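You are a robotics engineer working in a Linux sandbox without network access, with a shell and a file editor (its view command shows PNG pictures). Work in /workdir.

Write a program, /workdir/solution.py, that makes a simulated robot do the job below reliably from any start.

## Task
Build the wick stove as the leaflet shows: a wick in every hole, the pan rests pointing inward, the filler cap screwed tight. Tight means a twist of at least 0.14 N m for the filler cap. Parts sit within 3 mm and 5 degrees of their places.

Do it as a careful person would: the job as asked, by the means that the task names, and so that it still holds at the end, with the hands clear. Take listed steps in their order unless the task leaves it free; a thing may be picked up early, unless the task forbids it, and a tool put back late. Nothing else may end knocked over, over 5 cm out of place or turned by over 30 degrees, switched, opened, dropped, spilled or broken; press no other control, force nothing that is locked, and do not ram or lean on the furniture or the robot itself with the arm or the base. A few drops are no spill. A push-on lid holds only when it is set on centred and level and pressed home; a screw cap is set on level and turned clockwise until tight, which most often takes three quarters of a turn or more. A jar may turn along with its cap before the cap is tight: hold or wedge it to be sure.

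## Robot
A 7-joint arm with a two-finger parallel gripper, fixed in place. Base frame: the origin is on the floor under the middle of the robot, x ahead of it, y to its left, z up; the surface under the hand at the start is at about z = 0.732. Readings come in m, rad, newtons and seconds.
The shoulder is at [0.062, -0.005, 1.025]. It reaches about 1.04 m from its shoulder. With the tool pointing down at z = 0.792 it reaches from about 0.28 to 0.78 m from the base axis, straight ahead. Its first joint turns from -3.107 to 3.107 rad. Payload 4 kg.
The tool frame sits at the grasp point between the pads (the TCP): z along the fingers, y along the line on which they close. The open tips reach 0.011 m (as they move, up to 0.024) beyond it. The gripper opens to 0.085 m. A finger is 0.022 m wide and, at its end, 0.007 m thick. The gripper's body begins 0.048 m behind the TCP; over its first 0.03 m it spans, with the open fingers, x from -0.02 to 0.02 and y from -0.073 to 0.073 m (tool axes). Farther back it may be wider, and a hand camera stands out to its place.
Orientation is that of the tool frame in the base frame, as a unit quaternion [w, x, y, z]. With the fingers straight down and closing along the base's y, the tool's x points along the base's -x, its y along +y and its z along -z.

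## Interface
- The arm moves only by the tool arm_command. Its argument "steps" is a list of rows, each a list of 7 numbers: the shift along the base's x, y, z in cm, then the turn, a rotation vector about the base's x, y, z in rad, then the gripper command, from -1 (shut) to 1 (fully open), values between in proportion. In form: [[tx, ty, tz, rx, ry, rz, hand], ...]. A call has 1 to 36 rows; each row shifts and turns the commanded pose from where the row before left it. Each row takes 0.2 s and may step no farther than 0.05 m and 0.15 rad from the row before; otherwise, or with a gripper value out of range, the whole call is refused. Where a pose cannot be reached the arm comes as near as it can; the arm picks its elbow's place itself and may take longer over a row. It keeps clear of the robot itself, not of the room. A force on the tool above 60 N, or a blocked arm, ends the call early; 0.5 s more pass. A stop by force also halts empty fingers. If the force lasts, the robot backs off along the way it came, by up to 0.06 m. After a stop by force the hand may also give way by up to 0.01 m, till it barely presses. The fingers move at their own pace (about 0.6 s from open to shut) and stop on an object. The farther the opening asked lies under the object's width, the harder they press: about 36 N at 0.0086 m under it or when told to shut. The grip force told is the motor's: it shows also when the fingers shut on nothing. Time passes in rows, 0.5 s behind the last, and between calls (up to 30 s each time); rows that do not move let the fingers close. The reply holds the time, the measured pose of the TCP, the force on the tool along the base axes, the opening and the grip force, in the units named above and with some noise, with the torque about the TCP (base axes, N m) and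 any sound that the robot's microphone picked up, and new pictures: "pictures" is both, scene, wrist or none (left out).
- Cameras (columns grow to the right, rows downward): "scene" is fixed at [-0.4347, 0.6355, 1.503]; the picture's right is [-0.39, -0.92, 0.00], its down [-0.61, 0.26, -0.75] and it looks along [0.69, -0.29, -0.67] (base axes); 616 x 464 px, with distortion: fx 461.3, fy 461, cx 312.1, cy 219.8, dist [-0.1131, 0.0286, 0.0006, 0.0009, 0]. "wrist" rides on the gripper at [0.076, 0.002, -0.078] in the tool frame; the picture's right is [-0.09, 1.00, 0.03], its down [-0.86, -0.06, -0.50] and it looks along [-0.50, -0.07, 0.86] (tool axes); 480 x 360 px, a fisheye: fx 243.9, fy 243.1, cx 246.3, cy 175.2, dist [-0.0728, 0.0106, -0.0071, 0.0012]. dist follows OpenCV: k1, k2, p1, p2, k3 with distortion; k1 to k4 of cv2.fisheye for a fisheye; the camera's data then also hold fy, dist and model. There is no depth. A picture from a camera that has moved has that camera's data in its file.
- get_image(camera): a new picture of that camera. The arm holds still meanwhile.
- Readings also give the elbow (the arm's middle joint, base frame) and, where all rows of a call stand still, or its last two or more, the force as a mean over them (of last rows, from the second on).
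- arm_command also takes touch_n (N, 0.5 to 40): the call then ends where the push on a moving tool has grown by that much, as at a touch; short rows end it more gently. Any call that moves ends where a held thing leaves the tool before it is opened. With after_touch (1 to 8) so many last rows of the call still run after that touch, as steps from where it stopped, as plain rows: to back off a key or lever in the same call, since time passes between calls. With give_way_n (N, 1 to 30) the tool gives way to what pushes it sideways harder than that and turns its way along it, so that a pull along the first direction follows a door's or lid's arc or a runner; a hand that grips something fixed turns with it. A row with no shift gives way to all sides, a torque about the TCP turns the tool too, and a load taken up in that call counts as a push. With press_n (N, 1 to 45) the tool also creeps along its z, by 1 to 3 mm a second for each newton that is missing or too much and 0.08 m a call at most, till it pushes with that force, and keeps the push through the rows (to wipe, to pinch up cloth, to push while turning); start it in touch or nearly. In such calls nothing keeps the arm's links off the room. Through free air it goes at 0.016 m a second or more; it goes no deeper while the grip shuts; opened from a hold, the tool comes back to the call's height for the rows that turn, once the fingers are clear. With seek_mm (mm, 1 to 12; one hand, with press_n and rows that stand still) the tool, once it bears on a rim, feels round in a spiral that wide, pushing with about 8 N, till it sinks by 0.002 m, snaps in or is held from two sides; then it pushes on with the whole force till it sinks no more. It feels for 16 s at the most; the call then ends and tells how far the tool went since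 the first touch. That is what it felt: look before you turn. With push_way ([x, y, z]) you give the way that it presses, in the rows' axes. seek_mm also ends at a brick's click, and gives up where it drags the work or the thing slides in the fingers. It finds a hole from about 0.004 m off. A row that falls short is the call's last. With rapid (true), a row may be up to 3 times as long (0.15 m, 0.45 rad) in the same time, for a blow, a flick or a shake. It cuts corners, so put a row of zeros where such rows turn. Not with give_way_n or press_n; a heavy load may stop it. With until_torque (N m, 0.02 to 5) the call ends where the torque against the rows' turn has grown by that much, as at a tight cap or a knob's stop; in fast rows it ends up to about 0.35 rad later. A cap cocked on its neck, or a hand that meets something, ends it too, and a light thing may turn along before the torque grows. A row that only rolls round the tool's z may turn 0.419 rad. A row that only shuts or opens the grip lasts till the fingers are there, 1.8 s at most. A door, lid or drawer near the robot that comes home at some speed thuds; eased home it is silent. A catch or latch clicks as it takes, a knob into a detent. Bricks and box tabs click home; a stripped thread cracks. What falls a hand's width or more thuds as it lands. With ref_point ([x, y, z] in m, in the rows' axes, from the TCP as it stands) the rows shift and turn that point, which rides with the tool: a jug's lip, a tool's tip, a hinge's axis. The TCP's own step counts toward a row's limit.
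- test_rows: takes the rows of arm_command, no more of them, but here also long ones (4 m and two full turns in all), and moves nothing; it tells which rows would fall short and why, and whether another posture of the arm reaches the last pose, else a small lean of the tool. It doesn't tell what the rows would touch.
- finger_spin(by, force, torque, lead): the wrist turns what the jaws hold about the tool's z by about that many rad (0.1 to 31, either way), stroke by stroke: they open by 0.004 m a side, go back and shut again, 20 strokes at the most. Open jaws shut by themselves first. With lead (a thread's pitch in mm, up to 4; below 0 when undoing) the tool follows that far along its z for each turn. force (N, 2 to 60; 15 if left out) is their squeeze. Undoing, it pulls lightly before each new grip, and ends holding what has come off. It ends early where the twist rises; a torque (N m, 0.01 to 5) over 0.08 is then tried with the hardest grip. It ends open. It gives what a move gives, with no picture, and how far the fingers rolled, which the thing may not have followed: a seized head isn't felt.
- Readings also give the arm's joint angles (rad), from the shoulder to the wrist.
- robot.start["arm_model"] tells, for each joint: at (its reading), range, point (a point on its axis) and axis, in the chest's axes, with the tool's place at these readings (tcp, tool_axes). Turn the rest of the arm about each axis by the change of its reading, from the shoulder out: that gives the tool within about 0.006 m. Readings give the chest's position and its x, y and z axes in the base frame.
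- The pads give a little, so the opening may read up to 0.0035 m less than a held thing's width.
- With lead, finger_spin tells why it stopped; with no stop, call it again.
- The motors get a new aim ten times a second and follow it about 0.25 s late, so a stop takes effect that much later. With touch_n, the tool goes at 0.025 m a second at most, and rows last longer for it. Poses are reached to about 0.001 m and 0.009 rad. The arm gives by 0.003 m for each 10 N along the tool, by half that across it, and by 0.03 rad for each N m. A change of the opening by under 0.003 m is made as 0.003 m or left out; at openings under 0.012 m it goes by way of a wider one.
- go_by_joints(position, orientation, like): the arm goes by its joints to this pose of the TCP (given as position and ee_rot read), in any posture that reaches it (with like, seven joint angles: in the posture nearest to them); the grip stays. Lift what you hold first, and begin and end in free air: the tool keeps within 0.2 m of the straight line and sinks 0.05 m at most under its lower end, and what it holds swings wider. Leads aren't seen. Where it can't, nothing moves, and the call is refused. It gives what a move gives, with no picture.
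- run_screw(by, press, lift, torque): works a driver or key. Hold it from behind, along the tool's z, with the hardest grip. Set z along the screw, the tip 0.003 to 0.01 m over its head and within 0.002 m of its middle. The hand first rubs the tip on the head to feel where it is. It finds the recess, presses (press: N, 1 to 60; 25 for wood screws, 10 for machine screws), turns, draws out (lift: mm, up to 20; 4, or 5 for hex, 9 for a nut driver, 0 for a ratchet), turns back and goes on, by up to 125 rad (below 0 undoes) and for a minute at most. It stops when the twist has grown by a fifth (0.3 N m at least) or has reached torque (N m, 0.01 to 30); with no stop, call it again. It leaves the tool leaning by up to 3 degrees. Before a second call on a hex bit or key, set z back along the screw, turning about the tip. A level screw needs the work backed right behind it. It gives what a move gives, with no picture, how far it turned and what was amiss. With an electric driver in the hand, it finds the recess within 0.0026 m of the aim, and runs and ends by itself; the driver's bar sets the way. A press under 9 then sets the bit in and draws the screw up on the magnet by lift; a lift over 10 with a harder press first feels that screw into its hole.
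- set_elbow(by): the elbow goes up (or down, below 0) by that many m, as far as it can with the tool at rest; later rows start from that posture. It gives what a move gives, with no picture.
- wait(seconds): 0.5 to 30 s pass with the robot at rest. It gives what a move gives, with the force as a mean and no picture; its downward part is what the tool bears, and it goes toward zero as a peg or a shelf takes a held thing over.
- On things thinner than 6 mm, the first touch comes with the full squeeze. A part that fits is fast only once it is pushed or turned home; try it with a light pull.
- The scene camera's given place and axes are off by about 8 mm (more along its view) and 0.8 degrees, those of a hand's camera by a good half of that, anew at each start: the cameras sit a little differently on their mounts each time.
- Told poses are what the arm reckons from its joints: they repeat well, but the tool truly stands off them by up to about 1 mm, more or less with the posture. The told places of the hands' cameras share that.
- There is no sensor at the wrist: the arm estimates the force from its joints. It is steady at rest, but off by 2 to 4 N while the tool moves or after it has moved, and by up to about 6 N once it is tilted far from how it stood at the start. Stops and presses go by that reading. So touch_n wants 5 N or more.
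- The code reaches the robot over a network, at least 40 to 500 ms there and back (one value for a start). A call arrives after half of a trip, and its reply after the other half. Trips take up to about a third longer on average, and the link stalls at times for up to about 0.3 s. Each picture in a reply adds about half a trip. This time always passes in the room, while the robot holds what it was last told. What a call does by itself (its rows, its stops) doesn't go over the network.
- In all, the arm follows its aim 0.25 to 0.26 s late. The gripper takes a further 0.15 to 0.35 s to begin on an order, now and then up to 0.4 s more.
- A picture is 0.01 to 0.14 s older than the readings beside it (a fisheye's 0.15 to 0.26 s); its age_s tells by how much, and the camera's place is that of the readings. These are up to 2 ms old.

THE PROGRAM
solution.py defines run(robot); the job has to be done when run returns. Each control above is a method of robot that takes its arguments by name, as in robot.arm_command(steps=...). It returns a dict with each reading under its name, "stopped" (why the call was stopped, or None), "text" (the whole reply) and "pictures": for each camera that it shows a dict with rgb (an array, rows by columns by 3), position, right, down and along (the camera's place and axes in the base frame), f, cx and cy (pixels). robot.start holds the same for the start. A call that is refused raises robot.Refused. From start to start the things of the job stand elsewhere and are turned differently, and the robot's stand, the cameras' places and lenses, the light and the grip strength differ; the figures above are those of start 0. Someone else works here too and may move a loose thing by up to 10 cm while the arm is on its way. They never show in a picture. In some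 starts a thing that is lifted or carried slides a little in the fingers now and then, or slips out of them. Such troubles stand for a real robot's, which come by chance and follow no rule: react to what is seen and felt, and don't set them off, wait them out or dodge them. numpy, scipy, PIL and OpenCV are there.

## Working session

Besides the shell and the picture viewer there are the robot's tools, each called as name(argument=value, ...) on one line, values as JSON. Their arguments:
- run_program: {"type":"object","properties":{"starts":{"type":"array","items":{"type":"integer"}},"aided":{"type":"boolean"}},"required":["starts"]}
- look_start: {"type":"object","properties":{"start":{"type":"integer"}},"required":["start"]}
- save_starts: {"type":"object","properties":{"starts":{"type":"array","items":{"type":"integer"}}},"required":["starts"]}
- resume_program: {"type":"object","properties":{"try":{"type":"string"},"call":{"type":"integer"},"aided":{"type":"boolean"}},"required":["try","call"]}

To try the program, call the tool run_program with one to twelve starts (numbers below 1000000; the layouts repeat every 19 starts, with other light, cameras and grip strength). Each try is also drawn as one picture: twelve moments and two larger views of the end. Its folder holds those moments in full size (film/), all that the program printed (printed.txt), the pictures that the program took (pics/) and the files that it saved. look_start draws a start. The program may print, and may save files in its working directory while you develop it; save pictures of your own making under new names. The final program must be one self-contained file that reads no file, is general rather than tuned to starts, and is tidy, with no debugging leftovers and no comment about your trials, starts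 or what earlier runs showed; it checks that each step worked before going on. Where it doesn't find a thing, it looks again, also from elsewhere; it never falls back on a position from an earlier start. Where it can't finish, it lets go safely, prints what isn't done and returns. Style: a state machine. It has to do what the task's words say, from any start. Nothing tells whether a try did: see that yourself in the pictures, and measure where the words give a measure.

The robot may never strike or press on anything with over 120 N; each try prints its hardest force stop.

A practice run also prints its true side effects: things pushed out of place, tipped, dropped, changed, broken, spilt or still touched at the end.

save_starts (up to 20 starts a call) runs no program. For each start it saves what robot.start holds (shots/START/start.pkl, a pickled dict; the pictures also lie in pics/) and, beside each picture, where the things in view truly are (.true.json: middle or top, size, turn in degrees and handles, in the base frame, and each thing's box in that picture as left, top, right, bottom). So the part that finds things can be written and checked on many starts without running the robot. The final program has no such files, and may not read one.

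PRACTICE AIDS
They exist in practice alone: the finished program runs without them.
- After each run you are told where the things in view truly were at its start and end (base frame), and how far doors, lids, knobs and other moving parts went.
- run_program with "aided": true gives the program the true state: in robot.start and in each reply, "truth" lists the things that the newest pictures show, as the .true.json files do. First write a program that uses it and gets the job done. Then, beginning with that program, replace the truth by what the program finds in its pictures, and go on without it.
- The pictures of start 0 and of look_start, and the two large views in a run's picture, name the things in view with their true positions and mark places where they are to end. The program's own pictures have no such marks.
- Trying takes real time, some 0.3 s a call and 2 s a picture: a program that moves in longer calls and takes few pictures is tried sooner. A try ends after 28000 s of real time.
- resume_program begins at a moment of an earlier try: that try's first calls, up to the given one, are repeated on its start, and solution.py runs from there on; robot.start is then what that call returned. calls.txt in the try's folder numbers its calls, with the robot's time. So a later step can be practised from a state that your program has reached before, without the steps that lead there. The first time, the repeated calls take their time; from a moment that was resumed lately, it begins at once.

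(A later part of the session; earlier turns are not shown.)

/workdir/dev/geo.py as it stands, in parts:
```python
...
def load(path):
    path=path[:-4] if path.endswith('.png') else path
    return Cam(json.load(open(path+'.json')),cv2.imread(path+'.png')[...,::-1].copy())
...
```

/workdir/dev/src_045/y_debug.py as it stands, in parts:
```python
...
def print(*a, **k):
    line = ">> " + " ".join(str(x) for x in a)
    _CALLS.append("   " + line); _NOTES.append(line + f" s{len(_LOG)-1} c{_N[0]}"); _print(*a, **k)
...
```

run_program(starts=[369,372,373,374,375,377,378,379,384,386,388,395])

```text
start 369: the program ran to its end; ended at 1285 s after 597 calls; force stops 0; side effects: none; picture: runs/046_start369/film.png
truly, at the start (base frame, m): stove tank middle [0.482, 0.46, 0.77], turned -27.0 degrees; stove wick middle [0.131, 0.539, 0.765], turned -89.0 degrees; stove wick middle [0.169, 0.527, 0.765], turned 59.0 degrees; stove wick middle [0.207, 0.515, 0.765], turned -39.0 degrees; stove wick middle [0.245, 0.503, 0.765], turned -36.0 degrees; stove wick middle [0.145, 0.581, 0.765], turned 71.0 degrees; stove wick middle [0.183, 0.569, 0.765], turned -83.0 degrees; stove wick middle [0.221, 0.557, 0.765], turned 171.0 degrees; stove wick middle [0.259, 0.545, 0.765], turned -29.0 degrees; wide flame sleeve middle [0.353, 0.646, 0.772], turned 107.0 degrees; narrow flame sleeve middle [0.259, 0.726, 0.775], turned -157.0 degrees; wind shield middle [0.756, 0.325, 0.777], turned 31.0 degrees; flame spreader middle [0.388, 0.306, 0.742], turned 17.0 degrees; pan rest middle [0.546, 0.206, 0.807], turned -119.0 degrees; pan rest middle [0.594, 0.179, 0.807], turned -119.0 degrees; pan rest middle [0.642, 0.152, 0.807], turned -119.0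 degrees
truly, at the end (base frame, m): stove tank middle [0.483, 0.461, 0.77], turned -27.0 degrees; stove wick middle [0.467, 0.428, 0.801], turned 18.0 degrees; stove wick middle [0.449, 0.449, 0.801], turned 102.0 degrees; stove wick middle [0.5, 0.493, 0.801], turned 139.0 degrees; wide flame sleeve middle [0.484, 0.46, 0.832], turned 139.0 degrees; narrow flame sleeve middle [0.483, 0.46, 0.845], turned 174.0 degrees; wind shield middle [0.484, 0.462, 0.829], turned 20.0 degrees; flame spreader middle [0.483, 0.46, 0.894], turned 36.0 degrees; pan rest middle [0.411, 0.456, 0.853], turned -177.0 degrees; pan rest middle [0.524, 0.399, 0.853], turned -57.0 degrees; pan rest middle [0.516, 0.526, 0.853], turned 63.0 degrees; filler cap middle [0.44, 0.376, 0.792], turned 37.0 degrees; wick block middle [0.195, 0.542, 0.747], turned -18.0 degrees; leaflet middle [0.604, 0.712, 0.862], turned -39.0 degrees
narrow sleeve, pick: the part is not in the fingers
pan rest 1, peck: the part has slid in the fingers
The stove is built.

start 372: the program ran to its end; ended at 954 s after 527 calls; force stops 0; side effects: none; picture: runs/046_start372/film.png
truly, at the start (base frame, m): stove tank middle [0.442, 0.394, 0.773], turned 119.0 degrees; stove wick middle [0.078, 0.574, 0.768], turned 68.0 degrees; stove wick middle [0.113, 0.556, 0.768], turned 37.0 degrees; stove wick middle [0.149, 0.537, 0.768], turned -45.0 degrees; stove wick middle [0.184, 0.518, 0.768], turned -29.0 degrees; stove wick middle [0.099, 0.613, 0.768], turned -163.0 degrees; stove wick middle [0.134, 0.595, 0.768], turned -156.0 degrees; stove wick middle [0.169, 0.576, 0.768], turned -42.0 degrees; stove wick middle [0.205, 0.557, 0.768], turned 129.0 degrees; wide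 flame sleeve middle [0.625, 0.212, 0.775], turned -46.0 degrees; narrow flame sleeve middle [0.248, 0.682, 0.778], turned 121.0 degrees; wind shield middle [0.342, 0.594, 0.78], turned -75.0 degrees; flame spreader middle [0.218, 0.338, 0.745], turned -136.0 degrees; pan rest middle [0.416, 0.183, 0.81], turned -135.0 degrees; pan rest middle [0.455, 0.144, 0.81], turned -135.0 degrees; pan rest middle [0.494, 0.104, 0.81], turned -135.0 degrees
truly, at the end (base frame, m): stove tank middle [0.443, 0.395, 0.773], turned 119.0 degrees; stove wick middle [0.453, 0.429, 0.804], turned -31.0 degrees; stove wick middle [0.461, 0.363, 0.804], turned 96.0 degrees; stove wick middle [0.433, 0.36, 0.804], turned -28.0 degrees; wide flame sleeve middle [0.442, 0.395, 0.835], turned -17.0 degrees; narrow flame sleeve middle [0.444, 0.395, 0.848], turned 64.0 degrees; wind shield middle [0.444, 0.396, 0.832], turned -91.0 degrees; flame spreader middle [0.443, 0.395, 0.897], turned -152.0 degrees; pan rest middle [0.506, 0.357, 0.856], turned -31.0 degrees; pan rest middle [0.38, 0.36, 0.856], turned -151.0 degrees; pan rest middle [0.444, 0.469, 0.856], turned 89.0 degrees; filler cap middle [0.526, 0.441, 0.795], turned 154.0 degrees; slotted block middle [0.442, 0.124, 0.749], turned -45.0 degrees; leaflet middle [0.584, 0.638, 0.865], turned -44.0 degrees; small palm oil bottle middle [0.63, 0.063, 0.791], turned -37.0 degrees; small palm oil bottle middle [0.74, 0.118, 0.791], turned -37.0 degrees
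pan rest 2, peck: the part has slid in the fingers
The stove is built.

start 373: the program ran to its end; ended at 1150 s after 577 calls; force stops 0; side effects: none; picture: runs/046_start373/film.png
truly, at the start (base frame, m): stove tank middle [0.446, 0.323, 0.766], turned -46.0 degrees; stove wick middle [0.21, 0.512, 0.761], turned 152.0 degrees; stove wick middle [0.234, 0.48, 0.761], turned 170.0 degrees; stove wick middle [0.258, 0.448, 0.761], turned -146.0 degrees; stove wick middle [0.282, 0.416, 0.761], turned 25.0 degrees; stove wick middle [0.246, 0.539, 0.761], turned -131.0 degrees; stove wick middle [0.27, 0.507, 0.761], turned 59.0 degrees; stove wick middle [0.294, 0.475, 0.761], turned 160.0 degrees; stove wick middle [0.318, 0.443, 0.761], turned -139.0 degrees; wide flame sleeve middle [0.359, 0.571, 0.769], turned -64.0 degrees; narrow flame sleeve middle [0.13, 0.436, 0.771], turned -172.0 degrees; wind shield middle [0.638, 0.124, 0.774], turned -1.0 degrees; flame spreader middle [0.265, 0.317, 0.739], turned 140.0 degrees; pan rest middle [0.523, 0.016, 0.803], turned -124.0 degrees; pan rest middle [0.569, -0.015, 0.803], turned -124.0 degrees; pan rest middle [0.614, -0.046, 0.803], turned -124.0 degrees
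truly, at the end (base frame, m): stove tank middle [0.446, 0.323, 0.766], turned -47.0 degrees; stove wick middle [0.447, 0.359, 0.797], turned 60.0 degrees; stove wick middle [0.42, 0.298, 0.797], turned -23.0 degrees; stove wick middle [0.41, 0.324, 0.797], turned -116.0 degrees; stove wick middle [0.472, 0.348, 0.797], turned 158.0 degrees; wide flame sleeve middle [0.447, 0.322, 0.829], turned -96.0 degrees; narrow flame sleeve middle [0.446, 0.323, 0.841], turned 156.0 degrees; wind shield middle [0.446, 0.324, 0.826], turned 27.0 degrees; flame spreader middle [0.446, 0.323, 0.891], turned 124.0 degrees; pan rest middle [0.376, 0.344, 0.85], turned 163.0 degrees; pan rest middle [0.462, 0.253, 0.849], turned -76.0 degrees; pan rest middle [0.499, 0.373, 0.85], turned 43.0 degrees; filler cap middle [0.377, 0.258, 0.789], turned 50.0 degrees; wick block middle [0.264, 0.478, 0.743], turned -53.0 degrees
flame spreader, pick: the part is not in the fingers
The stove is built.

start 374: the program ran to its end; ended at 976 s after 556 calls; force stops 0; side effects: none; picture: runs/046_start374/film.png
truly, at the start (base frame, m): stove tank middle [0.356, 0.429, 0.771], turned -28.0 degrees; stove wick middle [0.053, 0.541, 0.766], turned 155.0 degrees; stove wick middle [0.075, 0.508, 0.766], turned -132.0 degrees; stove wick middle [0.097, 0.474, 0.766], turned -41.0 degrees; stove wick middle [0.118, 0.441, 0.766], turned -31.0 degrees; stove wick middle [0.09, 0.565, 0.766], turned -172.0 degrees; stove wick middle [0.112, 0.532, 0.766], turned -113.0 degrees; stove wick middle [0.134, 0.498, 0.766], turned -162.0 degrees; stove wick middle [0.155, 0.464, 0.766], turned 91.0 degrees; wide flame sleeve middle [0.322, 0.667, 0.774], turned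 -148.0 degrees; narrow flame sleeve middle [0.113, 0.693, 0.776], turned -173.0 degrees; wind shield middle [0.415, 0.181, 0.779], turned -99.0 degrees; flame spreader middle [0.195, 0.554, 0.744], turned 27.0 degrees; pan rest middle [0.608, 0.211, 0.808], turned 40.0 degrees; pan rest middle [0.572, 0.253, 0.808], turned 40.0 degrees; pan rest middle [0.537, 0.295, 0.808], turned 40.0 degrees
truly, at the end (base frame, m): stove tank middle [0.36, 0.379, 0.771], turned -29.0 degrees; stove wick middle [0.377, 0.41, 0.802], turned -102.0 degrees; stove wick middle [0.343, 0.348, 0.802], turned -60.0 degrees; stove wick middle [0.394, 0.389, 0.802], turned 154.0 degrees; stove wick middle [0.369, 0.344, 0.802], turned 3.0 degrees; wide flame sleeve middle [0.359, 0.38, 0.834], turned 139.0 degrees; narrow flame sleeve middle [0.36, 0.379, 0.846], turned 143.0 degrees; wind shield middle [0.361, 0.379, 0.831], turned -68.0 degrees; flame spreader middle [0.359, 0.379, 0.896], turned 14.0 degrees; pan rest middle [0.285, 0.378, 0.855], turned -179.0 degrees; pan rest middle [0.395, 0.442, 0.854], turned 61.0 degrees; pan rest middle [0.396, 0.317, 0.854], turned -59.0 degrees; filler cap middle [0.313, 0.296, 0.793], turned -4.0 degrees; slotted block middle [0.59, 0.268, 0.747], turned 130.0 degrees; small palm oil bottle middle [0.535, 0.064, 0.789], turned -42.0 degrees; small palm oil bottle middle [0.631, 0.122, 0.789], turned -70.0 degrees
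The stove is built.

start 375: the program ran to its end; ended at 969 s after 532 calls; force stops 0; side effects: none; picture: runs/046_start375/film.png
truly, at the start (base frame, m): stove tank middle [0.317, 0.481, 0.768], turned -57.0 degrees; stove wick middle [-0.063, 0.546, 0.763], turned 49.0 degrees; stove wick middle [-0.028, 0.526, 0.763], turned 177.0 degrees; stove wick middle [0.006, 0.505, 0.763], turned 54.0 degrees; stove wick middle [0.04, 0.484, 0.763], turned -51.0 degrees; stove wick middle [-0.04, 0.584, 0.763], turned -3.0 degrees; stove wick middle [-0.006, 0.563, 0.763], turned -153.0 degrees; stove wick middle [0.028, 0.543, 0.763], turned -57.0 degrees; stove wick middle [0.063, 0.522, 0.763], turned -66.0 degrees; wide flame sleeve middle [0.105, 0.624, 0.77], turned 118.0 degrees; narrow flame sleeve middle [0.201, 0.774, 0.773], turned -162.0 degrees; wind shield middle [0.377, 0.213, 0.775], turned -138.0 degrees; flame spreader middle [0.136, 0.395, 0.74], turned -61.0 degrees; pan rest middle [0.595, 0.273, 0.805], turned 21.0 degrees; pan rest middle [0.575, 0.324, 0.805], turned 21.0 degrees; pan rest middle [0.555, 0.375, 0.805], turned 21.0 degrees
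truly, at the end (base frame, m): stove tank middle [0.318, 0.481, 0.768], turned -57.0 degrees; stove wick middle [0.353, 0.474, 0.799], turned 121.0 degrees; stove wick middle [0.283, 0.489, 0.799], turned -29.0 degrees; wide flame sleeve middle [0.319, 0.481, 0.83], turned 92.0 degrees; narrow flame sleeve middle [0.318, 0.481, 0.843], turned -173.0 degrees; wind shield middle [0.318, 0.482, 0.827], turned -119.0 degrees; flame spreader middle [0.318, 0.481, 0.892], turned -73.0 degrees; pan rest middle [0.38, 0.522, 0.851], turned 33.0 degrees; pan rest middle [0.322, 0.409, 0.851], turned -87.0 degrees; pan rest middle [0.253, 0.513, 0.851], turned 153.0 degrees; filler cap middle [0.239, 0.429, 0.79], turned -5.0 degrees; leaflet middle [0.568, 0.673, 0.86], turned -41.0 degrees; slotted block middle [0.596, 0.332, 0.744], turned 111.0 degrees
The stove is built.

start 377: the program ran to its end; ended at 947 s after 518 calls; force stops 0; side effects: none; picture: runs/046_start377/film.png
truly, at the start (base frame, m): stove tank middle [0.5, 0.35, 0.771], turned -37.0 degrees; stove wick middle [0.148, 0.507, 0.766], turned 149.0 degrees; stove wick middle [0.168, 0.473, 0.766], turned 138.0 degrees; stove wick middle [0.189, 0.438, 0.766], turned 112.0 degrees; stove wick middle [0.209, 0.404, 0.766], turned 163.0 degrees; stove wick middle [0.186, 0.53, 0.766], turned -178.0 degrees; stove wick middle [0.206, 0.495, 0.766], turned -66.0 degrees; stove wick middle [0.227, 0.461, 0.766], turned 19.0 degrees; stove wick middle [0.247, 0.427, 0.766], turned 21.0 degrees; wide flame sleeve middle [0.732, 0.186, 0.774], turned 16.0 degrees; narrow flame sleeve middle [0.267, 0.615, 0.776], turned -39.0 degrees; wind shield middle [0.38, 0.593, 0.779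], turned -147.0 degrees; flame spreader middle [0.318, 0.315, 0.744], turned -53.0 degrees; pan rest middle [0.481, 0.116, 0.808], turned -94.0 degrees; pan rest middle [0.536, 0.112, 0.808], turned -94.0 degrees; pan rest middle [0.591, 0.108, 0.808], turned -94.0 degrees
truly, at the end (base frame, m): stove tank middle [0.502, 0.35, 0.771], turned -38.0 degrees; stove wick middle [0.497, 0.387, 0.802], turned 67.0 degrees; stove wick middle [0.48, 0.322, 0.802], turned 140.0 degrees; stove wick middle [0.467, 0.346, 0.802], turned -156.0 degrees; stove wick middle [0.524, 0.379, 0.802], turned 26.0 degrees; wide flame sleeve middle [0.501, 0.351, 0.834], turned 68.0 degrees; narrow flame sleeve middle [0.503, 0.35, 0.846], turned -17.0 degrees; wind shield middle [0.503, 0.35, 0.831], turned -171.0 degrees; flame spreader middle [0.502, 0.351, 0.896], turned -61.0 degrees; pan rest middle [0.429, 0.36, 0.855], turned 172.0 degrees; pan rest middle [0.53, 0.282, 0.855], turned -68.0 degrees; pan rest middle [0.547, 0.409, 0.855], turned 52.0 degrees; filler cap middle [0.444, 0.275, 0.793], turned 36.0 degrees; wick block middle [0.197, 0.467, 0.748], turned -59.0 degrees; leaflet middle [0.683, 0.559, 0.864], turned -48.0 degrees; slotted block middle [0.537, 0.089, 0.747], turned -4.0 degrees
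The stove is built.

start 378: the program ran to its end; ended at 1213 s after 677 calls; force stops 0; side effects: none; picture: runs/046_start378/film.png
truly, at the start (base frame, m): stove tank middle [0.47, 0.5, 0.766], turned -44.0 degrees; stove wick middle [0.151, 0.602, 0.761], turned -70.0 degrees; stove wick middle [0.183, 0.579, 0.761], turned 167.0 degrees; stove wick middle [0.216, 0.557, 0.761], turned -69.0 degrees; stove wick middle [0.249, 0.534, 0.761], turned -13.0 degrees; stove wick middle [0.176, 0.638, 0.761], turned -62.0 degrees; stove wick middle [0.208, 0.616, 0.761], turned 163.0 degrees; stove wick middle [0.241, 0.593, 0.761], turned 105.0 degrees; stove wick middle [0.274, 0.57, 0.761], turned 63.0 degrees; wide flame sleeve middle [0.418, 0.702, 0.768], turned 146.0 degrees; narrow flame sleeve middle [0.285, 0.814, 0.771], turned 47.0 degrees; wind shield middle [0.751, 0.343, 0.773], turned 139.0 degrees; flame spreader middle [0.318, 0.435, 0.738], turned -46.0 degrees; pan rest middle [0.566, 0.258, 0.803], turned -116.0 degrees; pan rest middle [0.615, 0.233, 0.803], turned -116.0 degrees; pan rest middle [0.664, 0.209, 0.803], turned -116.0 degrees
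truly, at the end (base frame, m): stove tank middle [0.471, 0.5, 0.766], turned -45.0 degrees; stove wick middle [0.497, 0.475, 0.797], turned 91.0 degrees; stove wick middle [0.435, 0.501, 0.797], turned -46.0 degrees; stove wick middle [0.445, 0.525, 0.797], turned 74.0 degrees; stove wick middle [0.507, 0.501, 0.797], turned 3.0 degrees; wide flame sleeve middle [0.472, 0.5, 0.828], turned 131.0 degrees; narrow flame sleeve middle [0.471, 0.501, 0.841], turned 19.0 degrees; wind shield middle [0.471, 0.501, 0.825], turned 139.0 degrees; flame spreader middle [0.47, 0.501, 0.89], turned 180.0 degrees; pan rest middle [0.49, 0.43, 0.849], turned -75.0 degrees; pan rest middle [0.523, 0.552, 0.849], turned 45.0 degrees; pan rest middle [0.4, 0.519, 0.849], turned 165.0 degrees; filler cap middle [0.404, 0.433, 0.788], turned -28.0 degrees; slotted block middle [0.606, 0.212, 0.742], turned -27.0 degrees; leaflet middle [0.639, 0.724, 0.858], turned -46.0 degrees; small palm oil bottle middle [0.751, 0.188, 0.784], turned -4.0 degrees
wick 5, pick: the part is not in the fingers
narrow sleeve, pick: the part is not in the fingers
flame spreader, pick: the part is not in the fingers
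pan rest 2, peck: the part has slid in the fingers
The stove is built.

start 379: the program ran to its end; ended at 900 s after 477 calls; force stops 0; side effects: none; picture: runs/046_start379/film.png
truly, at the start (base frame, m): stove tank middle [0.421, 0.434, 0.763], turned -155.0 degrees; stove wick middle [0.145, 0.543, 0.758], turned -91.0 degrees; stove wick middle [0.164, 0.507, 0.758], turned -135.0 degrees; stove wick middle [0.182, 0.472, 0.758], turned 25.0 degrees; stove wick middle [0.201, 0.437, 0.758], turned -69.0 degrees; stove wick middle [0.184, 0.563, 0.758], turned 109.0 degrees; stove wick middle [0.203, 0.528, 0.758], turned -50.0 degrees; stove wick middle [0.221, 0.492, 0.758], turned -34.0 degrees; stove wick middle [0.24, 0.457, 0.758], turned 154.0 degrees; wide flame sleeve middle [0.255, 0.748, 0.766], turned 14.0 degrees; narrow flame sleeve middle [0.356, 0.622, 0.768], turned -41.0 degrees; wind shield middle [0.607, 0.212, 0.771], turned -155.0 degrees; flame spreader middle [0.2, 0.323, 0.736], turned 24.0 degrees; pan rest middle [0.38, 0.182, 0.8], turned -128.0 degrees; pan rest middle [0.423, 0.148, 0.8], turned -127.0 degrees; pan rest middle [0.467, 0.114, 0.8], turned -128.0 degrees
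truly, at the end (base frame, m): stove tank middle [0.421, 0.434, 0.763], turned -155.0 degrees; stove wick middle [0.453, 0.45, 0.794], turned -81.0 degrees; stove wick middle [0.436, 0.401, 0.794], turned 160.0 degrees; stove wick middle [0.433, 0.468, 0.794], turned 14.0 degrees; stove wick middle [0.408, 0.4, 0.794], turned 6.0 degrees; wide flame sleeve middle [0.421, 0.433, 0.826], turned -22.0 degrees; narrow flame sleeve middle [0.42, 0.435, 0.838], turned -46.0 degrees; wind shield middle [0.42, 0.435, 0.823], turned -130.0 degrees; flame spreader middle [0.421, 0.434, 0.888], turned 19.0 degrees; pan rest middle [0.452, 0.367, 0.847], turned -65.0 degrees; pan rest middle [0.348, 0.44, 0.847], turned 175.0 degrees; pan rest middle [0.462, 0.493, 0.846], turned 55.0 degrees; filler cap middle [0.38, 0.52, 0.786], turned 66.0 degrees; slotted block middle [0.41, 0.129, 0.739], turned -38.0 degrees; leaflet middle [0.639, 0.59, 0.856], turned -54.0 degrees; wick block middle [0.192, 0.5, 0.74], turned -62.0 degrees
The stove is built.

start 384: the program ran to its end; ended at 1209 s after 536 calls; force stops 0; side effects: none; picture: runs/046_start384/film.png
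truly, at the start (base frame, m): stove tank middle [0.477, 0.569, 0.768], turned -52.0 degrees; stove wick middle [0.144, 0.647, 0.763], turned -127.0 degrees; stove wick middle [0.16, 0.61, 0.763], turned 118.0 degrees; stove wick middle [0.176, 0.573, 0.763], turned -134.0 degrees; stove wick middle [0.192, 0.537, 0.763], turned -63.0 degrees; stove wick middle [0.185, 0.664, 0.763], turned 163.0 degrees; stove wick middle [0.201, 0.627, 0.763], turned -154.0 degrees; stove wick middle [0.217, 0.591, 0.763], turned 86.0 degrees; stove wick middle [0.233, 0.554, 0.763], turned 147.0 degrees; wide flame sleeve middle [0.087, 0.743, 0.77], turned 175.0 degrees; narrow flame sleeve middle [0.257, 0.782, 0.773], turned 171.0 degrees; wind shield middle [0.614, 0.399, 0.775], turned -66.0 degrees; flame spreader middle [0.299, 0.379, 0.74], turned 52.0 degrees; pan rest middle [0.512, 0.317, 0.805], turned -118.0 degrees; pan rest middle [0.561, 0.292, 0.805], turned -118.0 degrees; pan rest middle [0.61, 0.266, 0.805], turned -118.0 degrees
truly, at the end (base frame, m): stove tank middle [0.478, 0.569, 0.768], turned -52.0 degrees; stove wick middle [0.456, 0.598, 0.799], turned 167.0 degrees; stove wick middle [0.5, 0.541, 0.799], turned -172.0 degrees; stove wick middle [0.442, 0.574, 0.799], turned 171.0 degrees; stove wick middle [0.514, 0.565, 0.799], turned 48.0 degrees; wide flame sleeve middle [0.479, 0.57, 0.83], turned 166.0 degrees; narrow flame sleeve middle [0.478, 0.57, 0.843], turned 148.0 degrees; wind shield middle [0.477, 0.569, 0.827], turned 1.0 degrees; flame spreader middle [0.478, 0.57, 0.892], turned 45.0 degrees; pan rest middle [0.536, 0.614, 0.851], turned 38.0 degrees; pan rest middle [0.41, 0.597, 0.851], turned 158.0 degrees; pan rest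 middle [0.488, 0.496, 0.851], turned -82.0 degrees; filler cap middle [0.403, 0.511, 0.79], turned -31.0 degrees; slotted block middle [0.55, 0.271, 0.744], turned -28.0 degrees; leaflet middle [0.649, 0.788, 0.861], turned -40.0 degrees; small palm oil bottle middle [0.675, 0.169, 0.786], turned -31.0 degrees
The stove is built.

start 386: the program ran to its end; ended at 1397 s after 672 calls; force stops 0; side effects: none; picture: runs/046_start386/film.png
truly, at the start (base frame, m): stove tank middle [0.376, 0.546, 0.77], turned -42.0 degrees; stove wick middle [0.003, 0.621, 0.765], turned 112.0 degrees; stove wick middle [0.029, 0.591, 0.765], turned 105.0 degrees; stove wick middle [0.054, 0.56, 0.765], turned 75.0 degrees; stove wick middle [0.08, 0.529, 0.765], turned -35.0 degrees; stove wick middle [0.037, 0.649, 0.765], turned 62.0 degrees; stove wick middle [0.063, 0.618, 0.765], turned -55.0 degrees; stove wick middle [0.088, 0.588, 0.765], turned -57.0 degrees; stove wick middle [0.114, 0.557, 0.765], turned -38.0 degrees; wide flame sleeve middle [0.291, 0.777, 0.773], turned 17.0 degrees; narrow flame sleeve middle [0.057, 0.775, 0.775], turned 27.0 degrees; wind shield middle [0.483, 0.238, 0.778], turned -174.0 degrees; flame spreader middle [0.212, 0.62, 0.743], turned 26.0 degrees; pan rest middle [0.642, 0.416, 0.807], turned -180.0 degrees; pan rest middle [0.642, 0.361, 0.807], turned -180.0 degrees; pan rest middle [0.642, 0.306, 0.807], turned -180.0 degrees
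truly, at the end (base frame, m): stove tank middle [0.377, 0.547, 0.77], turned -42.0 degrees; stove wick middle [0.351, 0.571, 0.801], turned 70.0 degrees; stove wick middle [0.402, 0.574, 0.801], turned 123.0 degrees; stove wick middle [0.404, 0.522, 0.801], turned 18.0 degrees; stove wick middle [0.413, 0.549, 0.801], turned -100.0 degrees; wide flame sleeve middle [0.378, 0.546, 0.833], turned -9.0 degrees; narrow flame sleeve middle [0.378, 0.547, 0.845], turned -111.0 degrees; wind shield middle [0.377, 0.547, 0.83], turned -156.0 degrees; flame spreader middle [0.377, 0.547, 0.895], turned -31.0 degrees; pan rest middle [0.306, 0.562, 0.854], turned 168.0 degrees; pan rest middle [0.4, 0.476, 0.854], turned -72.0 degrees; pan rest middle [0.426, 0.6, 0.853], turned 48.0 degrees; filler cap middle [0.313, 0.476, 0.793], turned 122.0 degrees; leaflet middle [0.625, 0.736, 0.863], turned -42.0 degrees; slotted block middle [0.619, 0.36, 0.746], turned -90.0 degrees
narrow sleeve, carry: the arm was stopped: stopped in row 4: the held thing left the tool; the commanded pose is now the measured one
The stove is built.

start 388: the program ran to its end; ended at 904 s after 508 calls; force stops 0; side effects: none; picture: runs/046_start388/film.png
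truly, at the start (base frame, m): stove tank middle [0.482, 0.46, 0.77], turned -27.0 degrees; stove wick middle [0.131, 0.539, 0.765], turned -89.0 degrees; stove wick middle [0.169, 0.527, 0.765], turned 59.0 degrees; stove wick middle [0.207, 0.515, 0.765], turned -39.0 degrees; stove wick middle [0.245, 0.503, 0.765], turned -36.0 degrees; stove wick middle [0.145, 0.581, 0.765], turned 71.0 degrees; stove wick middle [0.183, 0.569, 0.765], turned -83.0 degrees; stove wick middle [0.221, 0.557, 0.765], turned 171.0 degrees; stove wick middle [0.259, 0.545, 0.765], turned -29.0 degrees; wide flame sleeve middle [0.353, 0.646, 0.772], turned 107.0 degrees; narrow flame sleeve middle [0.259, 0.726, 0.775], turned -157.0 degrees; wind shield middle [0.756, 0.325, 0.777], turned 31.0 degrees; flame spreader middle [0.388, 0.306, 0.742], turned 17.0 degrees; pan rest middle [0.546, 0.206, 0.807], turned -119.0 degrees; pan rest middle [0.594, 0.179, 0.807], turned -119.0 degrees; pan rest middle [0.642, 0.152, 0.807], turned -119.0 degrees
truly, at the end (base frame, m): stove tank middle [0.483, 0.46, 0.77], turned -27.0 degrees; stove wick middle [0.467, 0.428, 0.801], turned -103.0 degrees; stove wick middle [0.449, 0.449, 0.801], turned 103.0 degrees; stove wick middle [0.5, 0.492, 0.801], turned 116.0 degrees; wide flame sleeve middle [0.482, 0.461, 0.832], turned 125.0 degrees; narrow flame sleeve middle [0.483, 0.46, 0.845], turned 176.0 degrees; wind shield middle [0.484, 0.46, 0.829], turned 109.0 degrees; flame spreader middle [0.483, 0.46, 0.894], turned 35.0 degrees; pan rest middle [0.523, 0.398, 0.853], turned -57.0 degrees; pan rest middle [0.41, 0.457, 0.853], turned -177.0 degrees; pan rest middle [0.516, 0.524, 0.853], turned 63.0 degrees; filler cap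 middle [0.439, 0.376, 0.792], turned 34.0 degrees; wick block middle [0.195, 0.541, 0.747], turned -18.0 degrees; leaflet middle [0.604, 0.712, 0.862], turned -39.0 degrees
The stove is built.

start 395: the program ran to its end; ended at 1131 s after 580 calls; force stops 0; side effects: none; picture: runs/046_start395/film.png
truly, at the start (base frame, m): stove tank middle [0.363, 0.471, 0.776], turned -48.0 degrees; stove wick middle [0.018, 0.504, 0.771], turned 111.0 degrees; stove wick middle [0.05, 0.479, 0.771], turned 169.0 degrees; stove wick middle [0.082, 0.455, 0.771], turned 62.0 degrees; stove wick middle [0.113, 0.431, 0.771], turned -57.0 degrees; stove wick middle [0.045, 0.539, 0.771], turned -115.0 degrees; stove wick middle [0.077, 0.514, 0.771], turned 75.0 degrees; stove wick middle [0.108, 0.49, 0.771], turned -4.0 degrees; stove wick middle [0.14, 0.466, 0.771], turned 100.0 degrees; wide flame sleeve middle [0.643, 0.332, 0.779], turned -69.0 degrees; narrow flame sleeve middle [0.041, 0.73, 0.781], turned -81.0 degrees; wind shield middle [0.491, 0.181, 0.784], turned 125.0 degrees; flame spreader middle [-0.01, 0.633, 0.749], turned 13.0 degrees; pan rest middle [0.332, 0.745, 0.813], turned 175.0 degrees; pan rest middle [0.327, 0.69, 0.813], turned 175.0 degrees; pan rest middle [0.322, 0.635, 0.813], turned 175.0 degrees
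truly, at the end (base frame, m): stove tank middle [0.364, 0.472, 0.776], turned -48.0 degrees; stove wick middle [0.328, 0.474, 0.807], turned -118.0 degrees; stove wick middle [0.388, 0.445, 0.807], turned 8.0 degrees; wide flame sleeve middle [0.363, 0.472, 0.839], turned -42.0 degrees; narrow flame sleeve middle [0.364, 0.473, 0.851], turned -114.0 degrees; wind shield middle [0.364, 0.472, 0.836], turned 168.0 degrees; flame spreader middle [0.364, 0.473, 0.901], turned -21.0 degrees; pan rest middle [0.293, 0.495, 0.86], turned 162.0 degrees; pan rest middle [0.419, 0.521, 0.86], turned 42.0 degrees; pan rest middle [0.378, 0.401, 0.859], turned -78.0 degrees; filler cap middle [0.293, 0.408, 0.798], turned -49.0 degrees; leaflet middle [0.622, 0.614, 0.869], turned -33.0 degrees; small palm oil bottle middle [0.622, 0.147, 0.794], turned -69.0 degrees; slotted block middle [0.304, 0.692, 0.752], turned -95.0 degrees
The stove is built.
```

View /workdir/runs/046_start374/film.png

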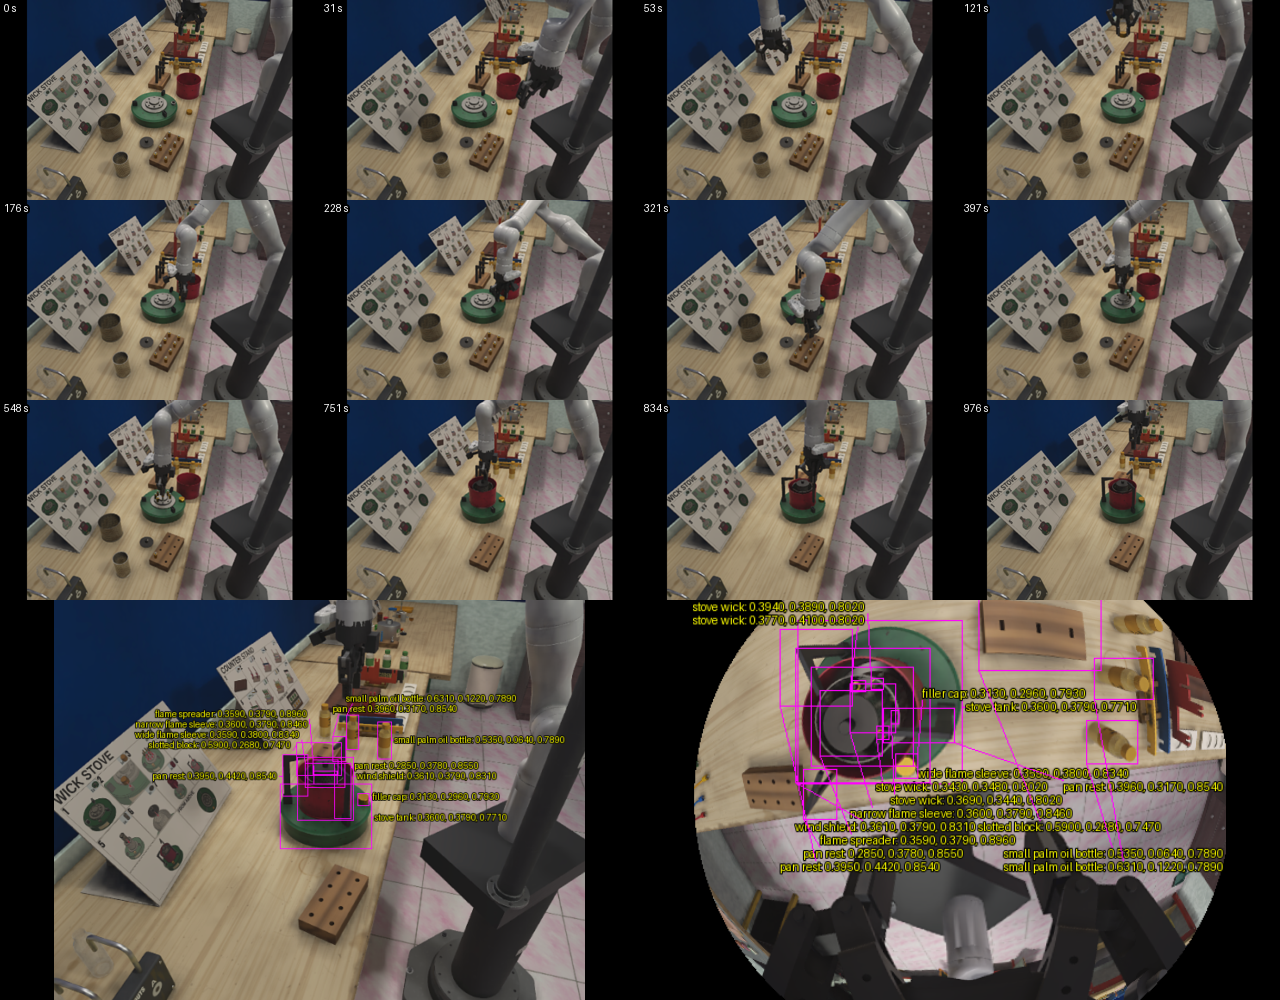

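```bash
cd /workdir && python3 - <<'P'
import json,glob
fs=sorted(glob.glob('/workdir/runs/046_start374/pics/*wrist.json'))
for f in fs[:42]:
    d=json.load(open(f)); print(f[-14:-11], [round(x,3) for x in d['position']], end=' | ')
P
ls runs/046_start374/film; grep -v arm_command runs/046_start374/calls.txt | head -20
```

```text
000 [0.33, 0.206, 1.174] | 003 [0.304, 0.404, 1.098] | 005 [0.28, 0.431, 1.008] | 008 [0.384, 0.382, 1.015] | 011 [0.295, 0.483, 1.008] | 013 [0.447, 0.509, 0.995] | 016 [0.398, 0.363, 1.008] | 018 [0.33, 0.33, 1.012] | 021 [0.354, 0.406, 1.008] | 026 [0.09, 0.4, 1.118] | 028 [0.227, 0.364, 1.119] | 031 [0.343, 0.287, 1.119] | 033 [0.426, 0.171, 1.119] | 036 [0.465, 0.036, 1.118] | 038 [0.663, 0.038, 1.119] | 041 [0.631, 0.193, 1.119] | 043 [0.561, 0.334, 1.118] | 045 [0.456, 0.45, 1.119] | 048 [0.323, 0.538, 1.119] | 050 [0.174, 0.589, 1.119] | 053 [0.017, 0.597, 1.119] | 056 [0.304, 0.349, 0.889] | 069 [0.367, 0.405, 0.917] | 072 [0.412, 0.393, 1.218] | 074 [0.412, 0.337, 1.218] | 077 [0.307, 0.419, 1.218] | 080 [0.371, 0.354, 0.917] | 089 [0.36, 0.344, 0.985] | 091 [0.276, 0.348, 0.985] | 137 [0.273, 0.346, 0.978] | 139 [0.359, 0.345, 0.977] | 142 [0.118, 0.522, 0.933] | 155 [0.384, 0.417, 0.955] | 170 [0.376, 0.406, 1.007] | 172 [0.292, 0.389, 1.009] | 175 [0.155, 0.546, 0.934] | 187 [0.45, 0.345, 0.956] | 201 [0.437, 0.344, 1.008] | 203 [0.381, 0.408, 1.008] | 206 [0.097, 0.556, 0.933] | 213 [0.45, 0.418, 0.955] | 216 [0.479, 0.418, 0.985] | 00_0s.png
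01_31s.png
02_53s.png
03_121s.png
04_176s.png
05_228s.png
06_321s.png
07_397s.png
08_548s.png
09_751s.png
10_834s.png
11_976s.png
1 0.1 s get_image
19 27.3 s set_elbow
77 154.4 s finger_spin
79 164.8 s finger_spin
81 175.6 s finger_spin
87 189.3 s finger_spin
90 200.5 s finger_spin
96 215.1 s finger_spin
98 225.6 s finger_spin
104 239.3 s finger_spin
107 258.3 s finger_spin
113 268.5 s set_elbow
143 313.7 s set_elbow
```

```bash
cd /workdir && cp solution.py dev/final_046.py && cmp solution.py runs/046_start395/solution.py && echo same; grep -n "CAP_TWIST" solution.py; grep -n -i "trial\|debug\|todo\|practice\|layout\|earlier run\|open(\|truth" solution.py; grep -n "print(" solution.py; sed -n 1,40p solution.py
```

```text
same
41:CAP_TWIST = 0.22         # N m
2083:            reply = arm.take(self.robot.finger_spin(by=stroke, force=20, torque=CAP_TWIST, lead=1000 * LEAD))
1523:                print(f"{self.step.name if self.steps else 'stove'}, {state.name.lower()}: {trouble}")
1530:        print("Not done: " + ", ".join(left) if left else "The stove is built.")
"""Builds the wick stove in the leaflet's order.

Filler cap, eight wicks, wide sleeve, narrow sleeve, flame spreader, wind shield, three pan rests.
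Lengths are in m and angles in rad. The heights of the parts count from the surface they stand on.
"""
from collections import Counter
from contextlib import contextmanager, suppress
from copy import copy
from dataclasses import dataclass, replace
from enum import Enum, auto
from functools import cache, cached_property, partial
from itertools import chain, product

import cv2
import numpy as np
from scipy.optimize import least_squares, linear_sum_assignment
from scipy.spatial import ConvexHull
from scipy.spatial.transform import Rotation

DEG = np.pi / 180
UP = np.array([0.0, 0.0, 1.0])

# The robot
BENCH_GUESS = 0.731
ALOFT = BENCH_GUESS + 0.33   # a height at which the tool is clear of everything
REACH = 0.712            # farthest wrist from the shoulder that leaves the elbow bent
FOLD = 0.228             # nearest wrist to the shoulder
TRUNK = (0.04, 0.28)     # the wrist cannot get behind this x while it is within this y
WRIST = 0.310            # from the wrist back to the TCP
FULL_GAP = 0.085
LIFT = 0.036             # straight up, to get a part out of its rack

# The tank: round steps as (radius, top), and its fittings
BODY, SEAT, PLATE, BOSS = (0.114, 0.050), (0.064, 0.062), (0.0455, 0.070), (0.025, 0.080)
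HOLE_RING, HOLE_RADIUS = 0.036, 0.0042
FITTING_RING = 0.0942    # the neck lies on the tank's x axis, the sockets between
NECK_TOP, SOCKET_TOP = 0.066, 0.078
SOCKET_ANGLES = np.array([60, 180, 300]) * DEG
LEAD = 0.0027            # of the neck's thread
CAP_DOWN = 0.0535        # the height of the cap's rim when it is screwed home
```

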